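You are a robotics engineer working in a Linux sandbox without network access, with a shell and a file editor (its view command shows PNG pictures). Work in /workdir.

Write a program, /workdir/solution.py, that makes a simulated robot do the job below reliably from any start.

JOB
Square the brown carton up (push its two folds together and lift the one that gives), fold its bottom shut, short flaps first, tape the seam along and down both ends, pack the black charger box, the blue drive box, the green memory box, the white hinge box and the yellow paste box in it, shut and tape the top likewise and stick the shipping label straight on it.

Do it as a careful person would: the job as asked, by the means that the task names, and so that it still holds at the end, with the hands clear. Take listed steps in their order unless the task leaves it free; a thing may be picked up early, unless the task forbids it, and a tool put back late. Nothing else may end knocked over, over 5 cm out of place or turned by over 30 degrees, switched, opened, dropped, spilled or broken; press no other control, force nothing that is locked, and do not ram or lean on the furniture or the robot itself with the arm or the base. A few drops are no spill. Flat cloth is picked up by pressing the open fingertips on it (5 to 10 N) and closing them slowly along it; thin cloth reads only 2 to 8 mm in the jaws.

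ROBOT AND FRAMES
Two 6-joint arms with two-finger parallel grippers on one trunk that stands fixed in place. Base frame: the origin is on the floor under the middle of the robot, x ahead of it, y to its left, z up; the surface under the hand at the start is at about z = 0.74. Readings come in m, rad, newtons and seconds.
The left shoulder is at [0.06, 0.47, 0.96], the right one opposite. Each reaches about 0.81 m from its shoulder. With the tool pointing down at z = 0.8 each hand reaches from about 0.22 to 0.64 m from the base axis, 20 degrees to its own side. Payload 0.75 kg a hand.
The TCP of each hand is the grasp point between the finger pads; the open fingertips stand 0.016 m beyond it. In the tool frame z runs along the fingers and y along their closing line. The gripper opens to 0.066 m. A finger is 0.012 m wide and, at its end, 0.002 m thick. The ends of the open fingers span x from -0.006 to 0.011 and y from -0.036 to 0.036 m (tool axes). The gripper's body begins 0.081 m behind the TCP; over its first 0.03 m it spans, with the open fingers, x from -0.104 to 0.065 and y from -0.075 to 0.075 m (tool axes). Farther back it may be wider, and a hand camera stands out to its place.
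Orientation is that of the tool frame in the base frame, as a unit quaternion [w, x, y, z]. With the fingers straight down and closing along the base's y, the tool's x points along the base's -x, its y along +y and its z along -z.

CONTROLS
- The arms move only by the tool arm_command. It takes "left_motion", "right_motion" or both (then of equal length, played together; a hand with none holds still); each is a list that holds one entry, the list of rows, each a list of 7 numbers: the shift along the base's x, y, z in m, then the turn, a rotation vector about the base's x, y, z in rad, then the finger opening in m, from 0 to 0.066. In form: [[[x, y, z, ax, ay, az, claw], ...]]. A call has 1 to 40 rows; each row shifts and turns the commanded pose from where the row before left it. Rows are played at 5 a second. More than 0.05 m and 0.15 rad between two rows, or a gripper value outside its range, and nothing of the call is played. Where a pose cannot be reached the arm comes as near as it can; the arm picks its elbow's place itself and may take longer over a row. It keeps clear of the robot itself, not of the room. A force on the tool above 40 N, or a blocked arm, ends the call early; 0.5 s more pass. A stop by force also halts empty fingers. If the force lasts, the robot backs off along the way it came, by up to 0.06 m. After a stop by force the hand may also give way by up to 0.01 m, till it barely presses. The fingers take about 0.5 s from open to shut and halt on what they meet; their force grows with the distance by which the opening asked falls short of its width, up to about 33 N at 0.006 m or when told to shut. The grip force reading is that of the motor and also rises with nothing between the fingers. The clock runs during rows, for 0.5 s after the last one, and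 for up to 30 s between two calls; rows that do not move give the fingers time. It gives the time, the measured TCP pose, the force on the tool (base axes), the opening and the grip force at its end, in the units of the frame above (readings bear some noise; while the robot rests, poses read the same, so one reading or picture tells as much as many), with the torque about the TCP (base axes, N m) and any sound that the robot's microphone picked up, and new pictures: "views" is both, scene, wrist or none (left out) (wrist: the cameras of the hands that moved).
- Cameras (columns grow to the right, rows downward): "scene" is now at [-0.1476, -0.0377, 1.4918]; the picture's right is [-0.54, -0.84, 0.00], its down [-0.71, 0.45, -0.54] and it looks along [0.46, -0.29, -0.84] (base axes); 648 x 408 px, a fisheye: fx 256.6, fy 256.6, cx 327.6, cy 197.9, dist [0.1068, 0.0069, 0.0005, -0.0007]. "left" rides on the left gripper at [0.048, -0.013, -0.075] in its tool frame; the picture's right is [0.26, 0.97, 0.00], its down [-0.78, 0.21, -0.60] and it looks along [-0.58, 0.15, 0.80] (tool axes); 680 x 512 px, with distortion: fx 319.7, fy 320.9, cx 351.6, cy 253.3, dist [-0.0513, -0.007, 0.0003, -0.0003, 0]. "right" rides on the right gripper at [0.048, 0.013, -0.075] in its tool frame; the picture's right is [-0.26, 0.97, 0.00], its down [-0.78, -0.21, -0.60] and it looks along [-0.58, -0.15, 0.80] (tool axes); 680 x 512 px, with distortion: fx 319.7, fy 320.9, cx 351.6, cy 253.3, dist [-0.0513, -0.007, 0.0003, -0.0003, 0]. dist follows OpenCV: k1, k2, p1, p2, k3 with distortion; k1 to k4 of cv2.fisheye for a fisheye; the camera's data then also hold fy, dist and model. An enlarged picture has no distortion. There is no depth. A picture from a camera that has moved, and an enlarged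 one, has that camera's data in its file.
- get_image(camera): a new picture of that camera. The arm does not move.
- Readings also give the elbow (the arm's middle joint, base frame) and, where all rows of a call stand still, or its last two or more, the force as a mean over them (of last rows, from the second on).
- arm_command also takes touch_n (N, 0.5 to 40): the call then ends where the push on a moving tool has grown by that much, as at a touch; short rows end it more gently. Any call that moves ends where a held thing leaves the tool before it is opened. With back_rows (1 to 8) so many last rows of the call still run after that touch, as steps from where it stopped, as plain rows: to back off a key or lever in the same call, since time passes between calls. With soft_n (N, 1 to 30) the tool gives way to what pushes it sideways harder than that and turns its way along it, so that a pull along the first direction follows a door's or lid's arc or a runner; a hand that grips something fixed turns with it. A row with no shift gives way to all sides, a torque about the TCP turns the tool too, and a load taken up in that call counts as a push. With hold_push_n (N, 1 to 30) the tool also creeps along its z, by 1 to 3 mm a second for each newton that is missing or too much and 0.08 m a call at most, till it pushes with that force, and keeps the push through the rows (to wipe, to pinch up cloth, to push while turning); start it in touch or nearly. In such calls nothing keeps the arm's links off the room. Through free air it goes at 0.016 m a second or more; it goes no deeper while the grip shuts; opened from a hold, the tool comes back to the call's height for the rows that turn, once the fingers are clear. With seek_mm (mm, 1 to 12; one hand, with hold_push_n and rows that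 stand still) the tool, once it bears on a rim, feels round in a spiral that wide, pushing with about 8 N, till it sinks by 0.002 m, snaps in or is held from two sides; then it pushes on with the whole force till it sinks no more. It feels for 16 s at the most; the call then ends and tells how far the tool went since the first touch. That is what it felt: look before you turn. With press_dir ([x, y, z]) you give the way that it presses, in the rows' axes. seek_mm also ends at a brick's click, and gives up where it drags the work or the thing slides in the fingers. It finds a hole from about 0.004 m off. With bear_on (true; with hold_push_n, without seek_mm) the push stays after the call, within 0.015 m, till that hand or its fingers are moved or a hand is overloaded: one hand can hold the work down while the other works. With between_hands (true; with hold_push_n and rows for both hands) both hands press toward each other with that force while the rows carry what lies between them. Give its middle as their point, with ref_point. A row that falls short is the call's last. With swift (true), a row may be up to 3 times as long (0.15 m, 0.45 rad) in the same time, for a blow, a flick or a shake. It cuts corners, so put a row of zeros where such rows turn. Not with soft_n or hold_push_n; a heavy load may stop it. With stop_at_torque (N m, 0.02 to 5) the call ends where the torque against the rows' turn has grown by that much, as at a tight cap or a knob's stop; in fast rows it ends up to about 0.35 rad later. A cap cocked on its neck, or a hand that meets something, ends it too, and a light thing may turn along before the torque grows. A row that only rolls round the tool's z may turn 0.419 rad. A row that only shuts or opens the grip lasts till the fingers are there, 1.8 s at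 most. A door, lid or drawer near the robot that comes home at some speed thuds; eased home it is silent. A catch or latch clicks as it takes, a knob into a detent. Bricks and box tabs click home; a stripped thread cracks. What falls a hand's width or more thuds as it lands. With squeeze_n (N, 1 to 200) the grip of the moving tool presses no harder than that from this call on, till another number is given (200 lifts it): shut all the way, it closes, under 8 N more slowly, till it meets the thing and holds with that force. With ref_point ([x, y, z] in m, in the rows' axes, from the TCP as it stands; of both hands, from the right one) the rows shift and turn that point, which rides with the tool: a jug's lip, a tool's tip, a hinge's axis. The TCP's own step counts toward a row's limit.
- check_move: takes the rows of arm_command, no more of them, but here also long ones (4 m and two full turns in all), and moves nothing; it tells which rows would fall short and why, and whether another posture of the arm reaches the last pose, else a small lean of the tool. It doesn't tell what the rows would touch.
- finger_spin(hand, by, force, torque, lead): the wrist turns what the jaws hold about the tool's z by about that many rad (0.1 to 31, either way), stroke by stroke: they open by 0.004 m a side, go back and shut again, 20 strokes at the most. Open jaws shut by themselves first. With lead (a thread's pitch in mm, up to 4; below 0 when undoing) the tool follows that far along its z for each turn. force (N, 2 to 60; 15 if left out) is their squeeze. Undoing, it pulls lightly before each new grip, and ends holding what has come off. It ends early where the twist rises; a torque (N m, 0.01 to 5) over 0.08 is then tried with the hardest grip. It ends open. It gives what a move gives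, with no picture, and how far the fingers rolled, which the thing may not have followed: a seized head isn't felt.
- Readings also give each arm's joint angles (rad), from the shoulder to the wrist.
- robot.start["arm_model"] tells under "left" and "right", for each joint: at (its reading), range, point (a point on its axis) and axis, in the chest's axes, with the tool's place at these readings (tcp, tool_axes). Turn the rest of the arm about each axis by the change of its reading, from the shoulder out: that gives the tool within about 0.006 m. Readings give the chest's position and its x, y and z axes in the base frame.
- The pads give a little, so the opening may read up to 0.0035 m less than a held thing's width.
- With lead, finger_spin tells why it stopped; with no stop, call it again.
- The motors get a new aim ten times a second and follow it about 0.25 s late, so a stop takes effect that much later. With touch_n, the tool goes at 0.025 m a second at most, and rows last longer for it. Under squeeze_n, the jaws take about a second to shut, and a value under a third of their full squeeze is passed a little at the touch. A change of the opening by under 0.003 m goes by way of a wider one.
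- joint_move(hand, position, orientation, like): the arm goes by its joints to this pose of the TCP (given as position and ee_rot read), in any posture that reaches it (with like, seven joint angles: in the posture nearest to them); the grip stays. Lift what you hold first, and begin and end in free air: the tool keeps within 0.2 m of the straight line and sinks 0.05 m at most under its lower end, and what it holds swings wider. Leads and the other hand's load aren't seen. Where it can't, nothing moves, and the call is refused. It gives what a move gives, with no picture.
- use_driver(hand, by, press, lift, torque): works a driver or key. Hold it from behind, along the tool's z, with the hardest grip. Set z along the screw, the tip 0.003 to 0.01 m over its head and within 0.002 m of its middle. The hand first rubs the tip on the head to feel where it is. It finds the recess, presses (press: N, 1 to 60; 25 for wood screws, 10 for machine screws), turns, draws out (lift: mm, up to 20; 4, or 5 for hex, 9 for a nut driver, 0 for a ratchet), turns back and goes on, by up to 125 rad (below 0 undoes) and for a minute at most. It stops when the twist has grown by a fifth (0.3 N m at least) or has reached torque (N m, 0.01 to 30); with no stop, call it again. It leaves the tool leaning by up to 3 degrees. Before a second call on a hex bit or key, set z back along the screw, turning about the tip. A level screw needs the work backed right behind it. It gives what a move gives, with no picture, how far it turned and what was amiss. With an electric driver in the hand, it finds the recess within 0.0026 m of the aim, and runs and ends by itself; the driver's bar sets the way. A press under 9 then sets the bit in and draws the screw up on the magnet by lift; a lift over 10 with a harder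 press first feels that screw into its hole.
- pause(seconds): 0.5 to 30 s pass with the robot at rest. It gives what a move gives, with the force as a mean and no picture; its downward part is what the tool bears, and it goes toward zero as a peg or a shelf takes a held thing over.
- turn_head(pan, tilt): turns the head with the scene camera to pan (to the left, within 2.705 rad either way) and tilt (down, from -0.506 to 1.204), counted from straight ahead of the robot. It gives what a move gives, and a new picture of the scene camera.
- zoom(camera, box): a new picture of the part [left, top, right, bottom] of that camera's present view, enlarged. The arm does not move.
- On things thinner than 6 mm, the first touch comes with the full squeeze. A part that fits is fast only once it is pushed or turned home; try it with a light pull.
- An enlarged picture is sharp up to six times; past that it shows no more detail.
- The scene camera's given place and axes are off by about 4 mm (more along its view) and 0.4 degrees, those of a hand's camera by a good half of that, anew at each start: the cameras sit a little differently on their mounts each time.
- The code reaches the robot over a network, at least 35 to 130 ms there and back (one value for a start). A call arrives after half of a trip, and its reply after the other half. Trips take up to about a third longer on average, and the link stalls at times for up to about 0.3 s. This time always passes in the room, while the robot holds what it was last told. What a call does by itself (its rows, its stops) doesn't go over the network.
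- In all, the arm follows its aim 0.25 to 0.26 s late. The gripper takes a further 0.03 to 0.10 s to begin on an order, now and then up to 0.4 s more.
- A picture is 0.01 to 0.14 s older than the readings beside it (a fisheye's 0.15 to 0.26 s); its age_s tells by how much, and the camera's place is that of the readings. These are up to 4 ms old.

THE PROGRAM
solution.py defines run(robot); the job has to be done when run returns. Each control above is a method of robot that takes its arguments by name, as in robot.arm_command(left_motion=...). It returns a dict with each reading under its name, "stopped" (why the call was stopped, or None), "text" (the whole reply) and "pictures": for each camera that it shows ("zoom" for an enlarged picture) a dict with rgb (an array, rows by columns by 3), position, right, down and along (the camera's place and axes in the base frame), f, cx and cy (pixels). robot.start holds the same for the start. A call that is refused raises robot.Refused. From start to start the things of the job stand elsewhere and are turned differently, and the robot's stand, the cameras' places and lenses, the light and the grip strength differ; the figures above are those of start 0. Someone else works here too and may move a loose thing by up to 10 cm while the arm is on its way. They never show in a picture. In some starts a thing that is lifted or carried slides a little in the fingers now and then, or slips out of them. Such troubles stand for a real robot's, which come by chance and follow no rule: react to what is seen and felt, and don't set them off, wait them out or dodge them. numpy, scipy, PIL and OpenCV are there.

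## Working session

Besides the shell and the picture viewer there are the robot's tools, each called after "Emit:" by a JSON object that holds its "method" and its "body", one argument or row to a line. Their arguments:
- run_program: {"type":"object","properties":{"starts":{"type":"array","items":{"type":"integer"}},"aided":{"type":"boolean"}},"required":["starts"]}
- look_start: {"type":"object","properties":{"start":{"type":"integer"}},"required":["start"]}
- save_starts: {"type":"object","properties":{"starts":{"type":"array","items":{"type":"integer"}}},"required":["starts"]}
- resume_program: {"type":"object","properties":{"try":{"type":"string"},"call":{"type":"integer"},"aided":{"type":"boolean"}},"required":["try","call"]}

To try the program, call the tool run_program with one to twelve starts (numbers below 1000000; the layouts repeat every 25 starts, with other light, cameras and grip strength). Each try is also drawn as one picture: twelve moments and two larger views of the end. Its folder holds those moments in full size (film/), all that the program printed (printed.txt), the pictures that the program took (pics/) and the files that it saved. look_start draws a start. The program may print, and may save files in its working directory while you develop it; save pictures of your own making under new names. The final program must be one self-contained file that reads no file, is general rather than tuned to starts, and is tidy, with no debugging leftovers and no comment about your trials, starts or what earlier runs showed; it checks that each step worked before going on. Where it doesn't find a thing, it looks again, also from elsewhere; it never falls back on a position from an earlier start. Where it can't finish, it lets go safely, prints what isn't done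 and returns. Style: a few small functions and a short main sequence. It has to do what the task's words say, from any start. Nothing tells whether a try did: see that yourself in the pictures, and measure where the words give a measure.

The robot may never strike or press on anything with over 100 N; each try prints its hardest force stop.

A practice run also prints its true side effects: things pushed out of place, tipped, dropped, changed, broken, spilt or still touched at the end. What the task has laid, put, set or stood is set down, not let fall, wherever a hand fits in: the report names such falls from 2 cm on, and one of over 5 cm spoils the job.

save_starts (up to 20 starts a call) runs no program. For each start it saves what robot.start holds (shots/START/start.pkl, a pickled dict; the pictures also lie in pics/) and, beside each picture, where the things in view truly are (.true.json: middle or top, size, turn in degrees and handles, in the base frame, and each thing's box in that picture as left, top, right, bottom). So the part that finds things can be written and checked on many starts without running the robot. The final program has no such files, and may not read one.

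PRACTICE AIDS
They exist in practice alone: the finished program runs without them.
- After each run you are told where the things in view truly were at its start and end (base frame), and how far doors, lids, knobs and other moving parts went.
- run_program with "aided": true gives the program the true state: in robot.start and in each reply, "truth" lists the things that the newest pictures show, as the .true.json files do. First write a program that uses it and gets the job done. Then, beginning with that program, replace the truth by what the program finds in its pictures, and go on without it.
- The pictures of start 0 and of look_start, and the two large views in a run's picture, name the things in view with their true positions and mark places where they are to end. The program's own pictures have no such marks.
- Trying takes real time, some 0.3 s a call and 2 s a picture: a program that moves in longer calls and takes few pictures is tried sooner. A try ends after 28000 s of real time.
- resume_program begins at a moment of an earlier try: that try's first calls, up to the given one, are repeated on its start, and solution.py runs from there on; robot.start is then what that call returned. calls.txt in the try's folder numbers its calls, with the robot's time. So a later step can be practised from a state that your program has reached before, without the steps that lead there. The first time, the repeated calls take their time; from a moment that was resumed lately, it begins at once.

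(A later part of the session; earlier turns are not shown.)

```bash
cd /workdir && ls src dev && wc -l src/*.py && cat dev/e.py
```

```text
dev:
__pycache__
build.py
calib_start.py
calx.py
core.py
dry.py
dv.py
e.py
err19.npy
exp1.py
extra_truth.json
fiterr.py
harness.py
kin.py
last.sh
lib0.py
maps.py
mont.py
pickposes.py
sfm.py
sim.py
truthsense.py

src:
10_geometry.py
20_robot.py
30_calibrate.py
40_things.py
60_carton.py
65_pack.py
70_tape.py
75_label.py
  185 src/10_geometry.py
  371 src/20_robot.py
  128 src/30_calibrate.py
   80 src/40_things.py
  199 src/60_carton.py
  208 src/65_pack.py
  170 src/70_tape.py
   44 src/75_label.py
 1385 total
def main(robot):
    import json
    rig=Rig(robot); rig.calls=0
    calibrate(rig)
    views=[rig.survey(block([x,y,z],[.14,.14,.02])) for x,z,ys in ((.35,.76,(-.56,-.28,0,.28,.56)),(.63,.76,(-.56,-.28,0,.28,.56)),(.8,.87,(-.25,.1,.5))) for y in ys]
    keep('survey',views); json.dump(rig.truth,open('truth.json','w')); checkpoint(rig,'cal')
```

```bash
cd /workdir && cat src/10_geometry.py src/20_robot.py
```

```text
import collections
import contextlib
import dataclasses
import itertools

import cv2
import numpy as np
from scipy import ndimage, optimize, sparse, spatial
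from scipy.spatial.transform import Rotation

cv2.setNumThreads(1)

DEG = np.pi / 180
X, Y, Z = np.eye(3)
TABLE = 0.74
OPEN = 0.066
TIP = 0.016
HANDS = ("left", "right")


class Failed(Exception):
    """A step could not be done."""


# ---------------------------------------------------------------- geometry

def unit(v):
    v = np.asarray(v, float)
    return v / np.linalg.norm(v, axis=-1, keepdims=True)


def turn(vector):
    """Rotation matrices of rotation vectors."""
    vector = np.array(vector, float)
    return Rotation.from_rotvec(vector.reshape(-1, 3)).as_matrix().reshape(vector.shape + (3,))


def turn_vector(matrix):
    return Rotation.from_matrix(np.array(matrix).reshape(-1, 3, 3)).as_rotvec().reshape(matrix.shape[:-1])


def pose(position=(0, 0, 0), rotation=np.eye(3)):
    result = np.zeros(np.broadcast_shapes(np.shape(position)[:-1], rotation.shape[:-2]) + (4, 4))
    result[..., :3, :3], result[..., :3, 3], result[..., 3, 3] = rotation, position, 1
    return result


def level(x, y, z, angle):
    """An upright frame, turned by an angle."""
    return pose([x, y, z], turn(angle * Z))


def inverse(frame):
    return pose(-frame[:3, :3].T @ frame[:3, 3], frame[:3, :3].T)


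def place(frame, points):
    """Points given in a frame, or in each of many, in that frame's parent."""
    moved = np.asarray(points, float) @ frame[..., :3, :3].swapaxes(-1, -2)
    return moved + (frame[..., None, :3, 3] if np.ndim(points) > 1 else frame[..., :3, 3])


def shifted(frame, shift):
    return pose(frame[:3, 3] + shift, frame[:3, :3])


def turned(frame, vector, about):
    rotation = turn(vector)
    return pose(about + rotation @ (frame[:3, 3] - about), rotation @ frame[:3, :3])


def gap(a, b):
    """Shift and turn that lead from pose a to pose b."""
    return np.concatenate([b[..., :3, 3] - a[..., :3, 3], turn_vector(b[..., :3, :3] @ a[..., :3, :3].swapaxes(-1, -2))], -1)


def nudged(frame, step):
    return pose(frame[..., :3, 3] + step[..., :3], turn(step[..., 3:]) @ frame[..., :3, :3])


def aim(along, closing):
    """Tool axes with the fingers along one direction, closing as nearly as can be along another."""
    z = unit(along)
    x = unit(np.cross(closing, z))
    return np.c_[x, np.cross(z, x), z]


def fingertips(point, axes, aside=0.0):
    """The tool pose with the fingers' end at a point, or that place on its end which lies so far along the closing line."""
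    return pose(point - axes @ [0, aside, TIP], axes)


def heading(angle):
    return np.array([np.cos(angle), np.sin(angle), 0.0])


def bearing(v):
    return np.arctan2(v[..., 1], v[..., 0])


def wrap(angle, period=2 * np.pi):
    return (angle + period / 2) % period - period / 2


def lattice(low, high, counts):
    """Points that fill a box evenly."""
    return np.array(list(itertools.product(*map(np.linspace, low, high, counts))))


def block(centre, half):
    """Corners of a box."""
    return lattice(np.subtract(centre, half), np.add(centre, half), (2, 2, 2))


class Solid:
    """A box with its frame at its middle."""

    def __init__(self, frame, half):
        self.frame, self.half = frame, np.array(half, float)

    @property
    def middle(self):
        return self.frame[:3, 3]

    @property
    def corners(self):
        return place(self.frame, block(0, self.half))

    def distance(self, points):
        beyond = np.abs(place(inverse(self.frame), points)) - self.half
        return np.linalg.norm(np.maximum(beyond, 0), axis=-1) + np.minimum(beyond.max(-1), 0)


class View:
    """A picture with its lens and its camera's pose."""

    def __init__(self, picture):
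        self.rgb = np.ascontiguousarray(picture["rgb"])
        self.model = picture.get("model")
        self.dist = np.array(picture["dist"], float) if self.model else np.zeros(5)
        self.focal = np.array([picture["f"], picture.get("fy", picture["f"])], float)
        self.centre = np.array([picture["cx"], picture["cy"]], float)
        axes = Rotation.from_matrix(np.c_[picture["right"], picture["down"], picture["along"]])
        self.told = pose(picture["position"], axes.as_matrix())
        self.pose = self.told

    @property
    def eye(self):
        return self.pose[:3, 3]

    def pixels(self, points):
        local = place(inverse(self.pose), points)
        flat = local[..., :2] / np.maximum(local[..., 2:], 1e-3)
        r2, k = (flat ** 2).sum(-1, keepdims=True) + 1e-12, self.dist
        if self.model == "fisheye":
            a = np.arctan(np.sqrt(r2))
            flat = flat * a * (1 + k[0] * a ** 2 + k[1] * a ** 4 + k[2] * a ** 6 + k[3] * a ** 8) / np.sqrt(r2)
        else:
            r2 = np.minimum(r2, 3.0)
            flat = flat * (1 + k[0] * r2 + k[1] * r2 ** 2)
        return flat * self.focal + self.centre

    def slopes(self, pixels):
        """Undistorted picture coordinates at unit depth."""
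        flat = ((np.asarray(pixels, float) - self.centre) / self.focal).reshape(-1, 1, 2)
        undo = cv2.fisheye.undistortPoints if self.model == "fisheye" else cv2.undistortPoints
        return undo(flat, np.eye(3), self.dist).reshape(np.shape(pixels))

    def rays(self, pixels):
        flat = self.slopes(pixels)
        return unit(np.concatenate([flat, np.ones_like(flat[..., :1])], -1) @ self.pose[:3, :3].T)

    def at_height(self, pixels, height):
        rays = self.rays(pixels)
        return self.eye + rays * (height - self.eye[2]) / rays[..., 2:]

    def shows(self, points, margin=2):
        pixels = self.pixels(points)
        inside = (pixels > margin) & (pixels < np.array(self.rgb.shape[1::-1]) - 1 - margin)
        return inside.all(-1) & (place(inverse(self.pose), points)[..., 2] > 0.02)

    def sample(self, points, image=None):
        """The picture's values at a two-dimensional array of points."""
        pixels = self.pixels(points).astype(np.float32)
        return cv2.remap(self.rgb if image is None else image, pixels, None, cv2.INTER_LINEAR)


# ---------------------------------------------------------------- arms and cameras

JOINTS = [0, 1, 3, 4, 5, 6]
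UPPER_ARM, FOREARM, HAND = np.array([0.0595, 0, 0.3]), 0.3, 0.2
LINK_MASSES = (0.8, 0.6, 0.9)
# Spread of an arm's errors: joint offsets, sag of shoulder and elbow, its mount, two links' lengths, the camera's seat.
ARM_ERRORS = np.r_[np.array([1.5, 1.5, 1.5, 3, 3, 3, 0.15, 0.15, 0.5]) * DEG, [0.0015] * 3, 0.5 * DEG, 0.5 * DEG, 0.0015, 0.0015,
                   [0.0025] * 3, [0.25 * DEG] * 3]
AS_READ = 0 * ARM_ERRORS
HEAD_ERRORS = np.r_[0.003, 0.003, 0.005, [0.35 * DEG] * 3]
# How far a joint gives per N m, and how far friction holds it back, idle and per N m.
GIVE = np.array([14.5, 3.0, 2.7, 11.0, 8.0, 25.0]) / 1000
DRAG = np.array([[4.2, 2.0, 5.8, 1.8, 1.2, 4.5], [0.0, 1.5, 0.6, 0.0, 0.0, 0.0]]) / 1000
# Points on the gripper's rail, its two cameras, its motor and one finger, in the tool frame.
GRIPPER = np.vstack([lattice([-0.033, -0.077, -0.098], [0.028, 0.077, -0.078], (3, 7, 2)),
                     lattice([0.042, -0.024, -0.094], [0.063, 0.024, -0.074], (2, 3, 2)),
                     [[x, y, z] for y in (-0.027, 0, 0.027) for x, z in
                      ((-0.108, -0.097), (-0.117, -0.119), (-0.075, -0.139), (-0.07, -0.112), (-0.042, -0.132))],
                     lattice([-0.028, -0.03, -0.19], [0.028, 0.03, -0.135], (2, 3, 3))])
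FINGER = np.vstack([lattice([-w, 0, z], [w, t, z], (2, 2, 1)) for w, t, z in
                    ((0.006, 0.002, TIP), (0.011, 0.007, 0), (0.017, 0.013, -0.02), (0.027, 0.021, -0.048))])

Aim = collections.namedtuple("Aim", "pose opening push", defaults=(None, None, None))
Plan = collections.namedtuple("Plan", "score arm choice run postures opening")


class Arm:
    """One arm's kinematics, its calibration and what it was last told."""

    def __init__(self, name, start):
        model = start["arm_model"][name]
        self.name = name
        self.side = 1 if name == "left" else -1
        self.limits = np.array(model["range"])[JOINTS].T
        self.shoulder = np.array(model["point"][1]) + start["chest position"]
        self.errors = AS_READ
        self.read(start)
        self.carry()
        self.opening, self.push = OPEN, np.zeros(3)
        self.command, self.goal, self.plan, self.trend = self.reading, self.pose, self.joints, np.zeros(6)

    def read(self, reply):
        w, x, y, z = reply[self.name + "_ee_rot"]
        self.reading = pose(reply[self.name + "_position"], Rotation.from_quat([x, y, z, w]).as_matrix())
        self.joints = self.solve(self.reading, np.array(reply[self.name + "_joint angles"])[JOINTS])[0]
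        self.width = reply[self.name + "_width"]
        self.force = np.array(reply[self.name + "_force"])

    def carry(self, points=np.zeros((0, 3)), weight=0.0, middle=0 * Z, contact=TIP * Z):
        """Note what the hand holds: its outline, its weight and where it bears on the work, in the tool frame."""
        self.carried, self.load, self.contact = points, (weight, middle), contact

    def build(self, errors):
        """The shoulder's frame, the upper arm and the forearm's length."""
        return pose(self.shoulder + errors[9:12], turn([*errors[12:14], 0])), UPPER_ARM + errors[14] * Z, FOREARM + errors[15]

    def chain(self, joints, errors=AS_READ):
        """Tool pose, and each joint's point and axis, at these angles."""
        roll = -self.side * Z
        own_axes = np.array([roll, Y, Y, roll, Y, roll])
        turns = turn(own_axes * joints[..., None])
        mount, upper_arm, forearm = self.build(errors)
        rotation, point, points, axes = mount[:3, :3], mount[:3, 3] + 0 * joints[..., :3], [], []
        for k, link in enumerate((0 * Z, upper_arm, forearm * Z, 0 * Z, 0 * Z, HAND * Z)):
            rotation = rotation @ turns[..., k, :, :]
            points.append(point)
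            axes.append(rotation @ own_axes[k])
            point = point + rotation @ link
        return pose(point, rotation), np.stack(points, -2), np.stack(axes, -2)

    def solve(self, target, near, errors=AS_READ):
        """The joint angles for a tool pose that are nearest to the given ones, and how much reach is to spare."""
        mount, upper_arm, forearm = self.build(errors)
        target = inverse(mount) @ target
        wrist = place(target, -HAND * Z)
        reach, swing = np.linalg.norm(wrist, axis=-1), bearing(wrist)
        upper, offset = np.linalg.norm(upper_arm), np.arctan2(upper_arm[0], upper_arm[2])
        bend = np.arccos(np.clip((reach ** 2 - upper ** 2 - forearm ** 2) / (2 * upper * forearm), -1, 1))
        lean = np.arccos(wrist[..., 2] / reach) - np.arctan2(forearm * np.sin(bend), upper + forearm * np.cos(bend))
        rest = turn(-Y * (lean + bend)[..., None]) @ turn(-Z * swing[..., None]) @ target[..., :3, :3]
        joints = np.stack([-self.side * swing, lean - offset, bend + offset, -self.side * bearing(rest[..., 2]),
                           np.arccos(np.clip(rest[..., 2, 2], -1, 1)),
                           -self.side * np.arctan2(rest[..., 2, 1], -rest[..., 2, 0])], -1)
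        one, other = wrap(joints - near), wrap(flipped(joints) - near)
        return near + np.where((one ** 2 - other ** 2).sum(-1, keepdims=True) < 0, one, other), upper + forearm - reach

    def weight(self, joints):
        """The torque of the arm's own weight on each joint."""
        tool, points, axes = self.chain(joints)
        centres = [points[..., 1:3, :].mean(-2), points[..., 2:4, :].mean(-2), place(tool, -0.11 * Z)]
        return sum(-9.81 * mass * np.cross(axes, centre[..., None, :] - points)[..., 2] * (np.arange(6) <= last)
                   for mass, centre, last in zip(LINK_MASSES, centres, (1, 2, 5)))

    def twist(self, joints, errors):
        """How far each joint truly stands from its reading."""
        sag = (self.weight(joints) - [0, 6, 3, 0, 0, 0]) * [0, errors[6], errors[7], 0, 0, 0]
        return errors[:6] + sag + joints * [0, errors[8], 0, 0, 0, 0]

    def true_pose(self, joints, errors=None):
        errors = self.errors if errors is None else errors
        return self.chain(joints + self.twist(joints, errors), errors)[0]

    @property
    def pose(self):
        return self.true_pose(self.joints)

    def camera_pose(self, view, errors):
        return self.true_pose(view.joints, errors) @ view.seat @ pose(errors[16:19], turn(errors[19:]))

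    def posture(self, target, near):
        """The joint readings with which the tool truly is at the target, and how much reach is to spare."""
        actual, spare = self.solve(target, near + self.errors[:6], self.errors)
        return actual - self.twist(actual - self.errors[:6], self.errors), spare

    def follow(self, runs, onward):
        """The postures along runs of poses, for each way to begin them, and each one's least margin in rad."""
        first = wrap(self.posture(runs[:, 0], self.plan)[0])
        postures, margin = [first[None] if onward else np.array([first, wrap(flipped(first))])], np.inf
        for targets in runs.swapaxes(0, 1):
            joints, spare = self.posture(targets, postures[-1])
            inside = np.minimum(joints - self.limits[0], self.limits[1] - joints).min(-1)
            steady = 0.8 - np.abs(joints - postures[-1]).max(-1)
            bent = joints[..., 4] * np.sign(postures[0][..., 4]) - 0.1
            margin = np.minimum(margin, np.min([inside, 15 * spare - 0.05 + 0 * inside, steady, bent], axis=0))
            postures.append(joints)
        return np.stack(postures[1:], -2), margin

    def outline(self, joints, opening):
        """Points along the links, on the gripper's body, and on the fingers and their load."""
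        tool, points, _ = self.chain(joints + self.errors[:6], self.errors)
        links = np.concatenate([np.linspace(points[..., 1, :], points[..., 2, :], 6, axis=-2)[..., 2:, :],
                                np.linspace(points[..., 2, :], points[..., 3, :], 9, axis=-2)[..., 1:, :]], -2)
        finger = FINGER + opening / 2 * Y
        ends = place(tool, np.vstack([finger, finger * [1, -1, 1], self.carried]))
        return links.reshape(-1, 3), place(tool, GRIPPER).reshape(-1, 3), ends.reshape(-1, 3)

    def row(self, aim):
        """The next row toward an aim, allowing for calibration, sag, friction and the wanted push."""
        joints, _ = self.posture(aim.pose, self.plan)
        self.trend = np.clip(self.trend + (joints - self.plan) / 0.002, -1, 1)
        tool, points, axes = self.chain(joints)
        torque = self.weight(joints)
        for force, point in ((-self.load[0] * Z, self.load[1]), (-aim.push, self.contact)):
            torque += (axes * np.cross(place(tool, point) - points, force)).sum(1)
        lead = self.trend * (DRAG[0] + DRAG[1] * np.abs(torque)) - GIVE * torque
        step = gap(self.command, self.chain(joints + lead)[0])
        step /= max(1, np.linalg.norm(step[:3]) / 0.049, np.linalg.norm(step[3:]) / 0.148)
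        self.command, self.plan = nudged(self.command, step), joints
        self.goal, self.opening, self.push = aim
        return np.r_[step, np.clip(aim.opening, 0, OPEN)].tolist()


def flipped(joints):
    """The other posture of the wrist that gives the same tool pose."""
    return joints * [1, 1, 1, 1, -1, 1] + [0, 0, 0, np.pi, 0, np.pi]


def as_aim(target):
    return target if isinstance(target, Aim) else Aim(target)


def densified(runs):
    """Runs of poses with so many put between that no step is long."""
    steps = gap(runs[:, :-1], runs[:, 1:])
    lengths = np.maximum(np.linalg.norm(steps[..., :3], axis=-1) / 0.04, np.linalg.norm(steps[..., 3:], axis=-1) / 0.2)
    between = [nudged(runs[:, k], steps[:, k] * share) for k, length in enumerate(lengths.max(0))
               for share in np.linspace(0, 1, int(length) + 2)[1:]]
    return np.stack([runs[:, 0]] + between, 1)


def thinned(aims, begin):
    """Those of a path's aims that lie about a row apart."""
    kept = []
    for aim, following in zip(aims, aims[1:]):
        step = gap(kept[-1].pose if kept else begin, following.pose)
        if np.linalg.norm(step[:3]) > 0.048 or np.linalg.norm(step[3:]) > 0.144:
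            kept.append(aim)
    return kept + aims[-1:]


def displaced(plan, change):
    """The plan with its run moved along with the thing that it works on."""
    return plan._replace(run=[aim._replace(pose=change @ aim.pose) for aim in plan.run])


def sound(plans, enough=0.12):
    return all(plan.score > enough for plan in plans)


def first_sound(options, plans_for, enough=0.3):
    """The first option whose plans all have enough to spare, or else the one whose worst plan is best."""
    best = (0, None)
    for option in options:
        worst = np.inf
        for plan in plans_for(option):
            worst = min(worst, plan.score)
            if worst <= best[0]:
                break
        best = max(best, (worst, option), key=lambda entry: entry[0])
        if worst >= enough:
            break
    if best[1] is None:
        raise Failed("the arms have no room for it")
    return best[1]


class Rig:
    """The robot, moved and read in true coordinates, and the solids that it knows of."""

    def __init__(self, robot):
        self.robot = robot
        self.left, self.right = (Arm(name, robot.start) for name in HANDS)
        self.arms = (self.left, self.right)
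        self.head_errors = np.zeros(6)
        self.heard = ""
        self.world = {"table": Solid(pose([0.6, 0, TABLE - 0.05]), [0.5, 1.5, 0.05]),
                      "trunk": Solid(pose([-0.1, 0, 0.6]), [0.275, 0.65, 0.24]),
                      "mast": Solid(pose([-0.25, 0, 1.2]), [0.12, 0.12, 0.5])}

    def other(self, arm):
        return self.right if arm is self.left else self.left

    def call(self, control, **arguments):
        reply = getattr(self.robot, control)(**arguments)
        self.heard += "".join(line for line in reply["text"].splitlines() if line.startswith("heard"))
        if "left_position" in reply:
            for arm in self.arms:
                arm.read(reply)
        return reply

    def move(self, paths, speed=0.2, spin=0.6, rest=1, **options):
        """Play {arm: [pose or Aim, ...]} together."""
        tracks = {arm: [Aim(arm.goal, arm.opening, arm.push)] for arm in paths}
        for stage in zip(*paths.values()):
            begins = [track[-1] for track in tracks.values()]
            ends = [Aim(*(old if new is None else new for old, new in zip(begin, as_aim(end)))) for begin, end in zip(begins, stage)]
            gaps = [gap(begin.pose, end.pose) for begin, end in zip(begins, ends)]
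            seconds = max(max(np.linalg.norm(g[:3]) / speed, np.linalg.norm(g[3:]) / spin,
                              np.linalg.norm(end.push - begin.push) / 15) for g, begin, end in zip(gaps, begins, ends))
            count = max(1, int(np.ceil(5 * seconds - 0.05)))
            for track, begin, end, g in zip(tracks.values(), begins, ends, gaps):
                track += [Aim(nudged(begin.pose, g * s), *(a + (b - a) * s for a, b in zip(begin[1:], end[1:])))
                          for s in np.arange(1, count + 1) / count]
        tracks = {arm: track[1:] + track[-1:] * rest for arm, track in tracks.items()}
        total = len(next(iter(tracks.values())))
        for part in np.array_split(np.arange(total), -(-total // 40)):
            motions = {arm.name + "_motion": [[arm.row(track[k]) for k in part]] for arm, track in tracks.items()}
            reply = self.call("arm_command", **motions, **options)
            if reply["stopped"] or "out of reach" in reply["text"]:
                for arm in paths:
                    self.sync(arm)
                raise Failed(f"a move was cut short ({reply['stopped'] or 'out of reach'})")

    def sync(self, arm):
        """Tell the arm to stay where it is, so that the robot's commanded pose is the one kept here."""
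        arm.command, arm.plan, arm.trend = arm.reading, arm.joints, np.zeros(6)
        arm.row(Aim(arm.pose, arm.opening, np.zeros(3)))
        x, y, z, w = Rotation.from_matrix(arm.command[:3, :3]).as_quat()
        self.call("joint_move", hand=arm.name, position=arm.command[:3, 3].tolist(), orientation=[w, x, y, z],
                  like=np.insert(arm.joints, 2, 0).tolist())

    def grip(self, arm, opening, **options):
        self.move({arm: [Aim(opening=opening)]}, rest=3, **options)

    @contextlib.contextmanager
    def supposing(self, changes):
        """Plan for a while as if these solids were in the world; None takes one out."""
        kept = self.world
        self.world = {name: solid for name, solid in {**kept, **changes}.items() if solid}
        try:
            yield
        finally:
            self.world = kept

    def room(self, points, ignore=()):
        """How far each point is from the nearest solid."""
        return np.min([solid.distance(points) for name, solid in self.world.items() if name not in ignore], axis=0)

    def clearance(self, arm, postures, opening, touch=(), beside=None):
        """How far the arm keeps from the other arm and from all solids, but for those that its fingers may touch."""
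        other = self.other(arm)
        links, body, ends = arm.outline(postures, opening)
        theirs = other.outline(*((beside.postures, beside.opening) if beside else (other.plan, other.opening)))
        gaps = [self.room(links).min() - 0.04, self.room(body).min(), self.room(ends, touch).min()]
        for points, radius in ((theirs[0], 0.045), (np.vstack(theirs[1:]), 0.008)):
            tree = spatial.cKDTree(points)
            gaps += [tree.query(mine, distance_upper_bound=0.14)[0].min() - radius - own
                     for mine, own in ((links, 0.04), (np.vstack([body, ends]), 0))]
        return min(gaps)

    def plan(self, arm, make, opening, touch=(), beside=None, onward=False, **choices):
        """Of the runs that make gives for all choices, each listed best first, the one with the most to spare."""
        ranks = list(itertools.product(*(range(len(values)) for values in choices.values())))
        picks = [{name: values[k] for (name, values), k in zip(choices.items(), rank)} for rank in ranks]
        runs = [[as_aim(target) for target in make(**pick)] for pick in picks]
        poses = np.array([[arm.goal] * onward + [aim.pose for aim in run if aim.pose is not None] for run in runs])
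        postures, margins = arm.follow(densified(poses), onward)
        cost = 0.05 * np.array([sum(rank) for rank in ranks]) + 0.04 * np.abs(postures[:, :, 0] - arm.plan).max(-1)
        merit = lambda spare, cost: np.where(spare < 0, spare - cost / 100, np.minimum(spare, 1) / (1 + cost))
        hopes, best = merit(margins / 0.25, cost), Plan(-np.inf, *[None] * 5)
        for wrist, k in zip(*np.unravel_index(np.argsort(-hopes, axis=None), hopes.shape)):
            if hopes[wrist, k] <= best.score or hopes[wrist, k] < 0 and best.arm:
                break
            spare = min(margins[wrist, k] / 0.25, self.clearance(arm, postures[wrist, k], opening, touch, beside) / 0.025)
            if merit(spare, cost[wrist, k]) > best.score:
                best = Plan(float(merit(spare, cost[wrist, k])), arm, picks[k], runs[k], postures[wrist, k], opening)
        note("plan", make.__qualname__, arm.name, best.score, best.choice)
        return best

    def find_way(self, arm, goal, opening):
        """Postures that lead to the goal clear of everything, by way of one or two others if need be."""
        chance, best = np.random.default_rng(0), (-np.inf, None)
        clear = lambda postures: self.clearance(arm, np.array(postures), max(opening, arm.opening))
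        wanted = min(0.025, clear([arm.plan, goal]) - 0.003)
        for trial in range(400):
            shares = np.sort(chance.random(0 if trial == 0 else 1 + trial % 2))
            spread = min(1, 0.15 + trial / 100) * np.array([0.5, 0.4, 0.4, 0.6, 0.5, 0.5])
            stops = [np.clip(arm.plan + (goal - arm.plan) * share + spread * (chance.normal(size=6) - [0, 1, 0, 0, 0, 0]),
                             arm.limits[0] + 0.1, arm.limits[1] - 0.1) for share in shares]
            if stops and clear(stops) < 0.03:
                continue
            way = np.vstack([np.linspace(a, b, 2 + int(np.abs(b - a).max() / 0.08))[1:]
                             for a, b in zip([arm.plan] + stops, stops + [goal])])
            best = max(best, (clear(way), way), key=lambda entry: entry[0])
            if best[0] >= wanted:
                break
        note("way", arm.name, trial, best[0], wanted)
        if best[0] < wanted - 0.015:
            raise Failed(f"the {arm.name} arm finds no clear way")
        return best[1]

    def travel(self, arm, goal, opening):
        """Bring the arm through free air to a posture."""
        way = [Aim(target, opening) for target in arm.true_pose(self.find_way(arm, goal, opening))]
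        self.move({arm: thinned(way, arm.goal)}, speed=0.24, spin=0.72)

    def enter(self, *plans):
        """Bring the arms to where their plans begin."""
        for plan in plans:
            if plan.score < 0:
                raise Failed(f"the {plan.arm.name} arm cannot get at its work")
        for plan in plans:
            self.travel(plan.arm, plan.postures[0], plan.opening if not len(plan.arm.carried) else plan.arm.opening)

    def play(self, plans, part, **options):
        """Play a slice of the plans' runs together."""
        self.move({plan.arm: plan.run[part] for plan in plans}, **options)

    def look(self, arm):
        """A picture of a hand's camera, at its true pose."""
        view = View(self.call("get_image", camera=arm.name)["pictures"][arm.name])
        view.arm, view.joints, view.seat = arm, arm.joints, inverse(arm.reading) @ view.told
        view.pose = arm.camera_pose(view, arm.errors)
        return view

    def turn_head(self, pan, tilt):
        self.overview = View(self.call("turn_head", pan=pan, tilt=tilt)["pictures"]["scene"])
        return self.overview

    def survey(self, points):
        """An enlarged picture of the head's camera that holds these points, at its true pose."""
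        pixels = self.overview.pixels(points).reshape(-1, 2)
        middle, half = (pixels.max(0) + pixels.min(0)) / 2, np.ptp(pixels, axis=0).max() / 2
        size = np.array(self.overview.rgb.shape[1::-1])
        box = np.r_[np.maximum(middle - half, 0), np.minimum(middle + half, size)]
        view = View(self.call("zoom", camera="scene", box=[int(v) for v in box])["pictures"]["zoom"])
        view.arm = None
        view.pose = view.told @ pose(self.head_errors[:3], turn(self.head_errors[3:]))
        return view
```

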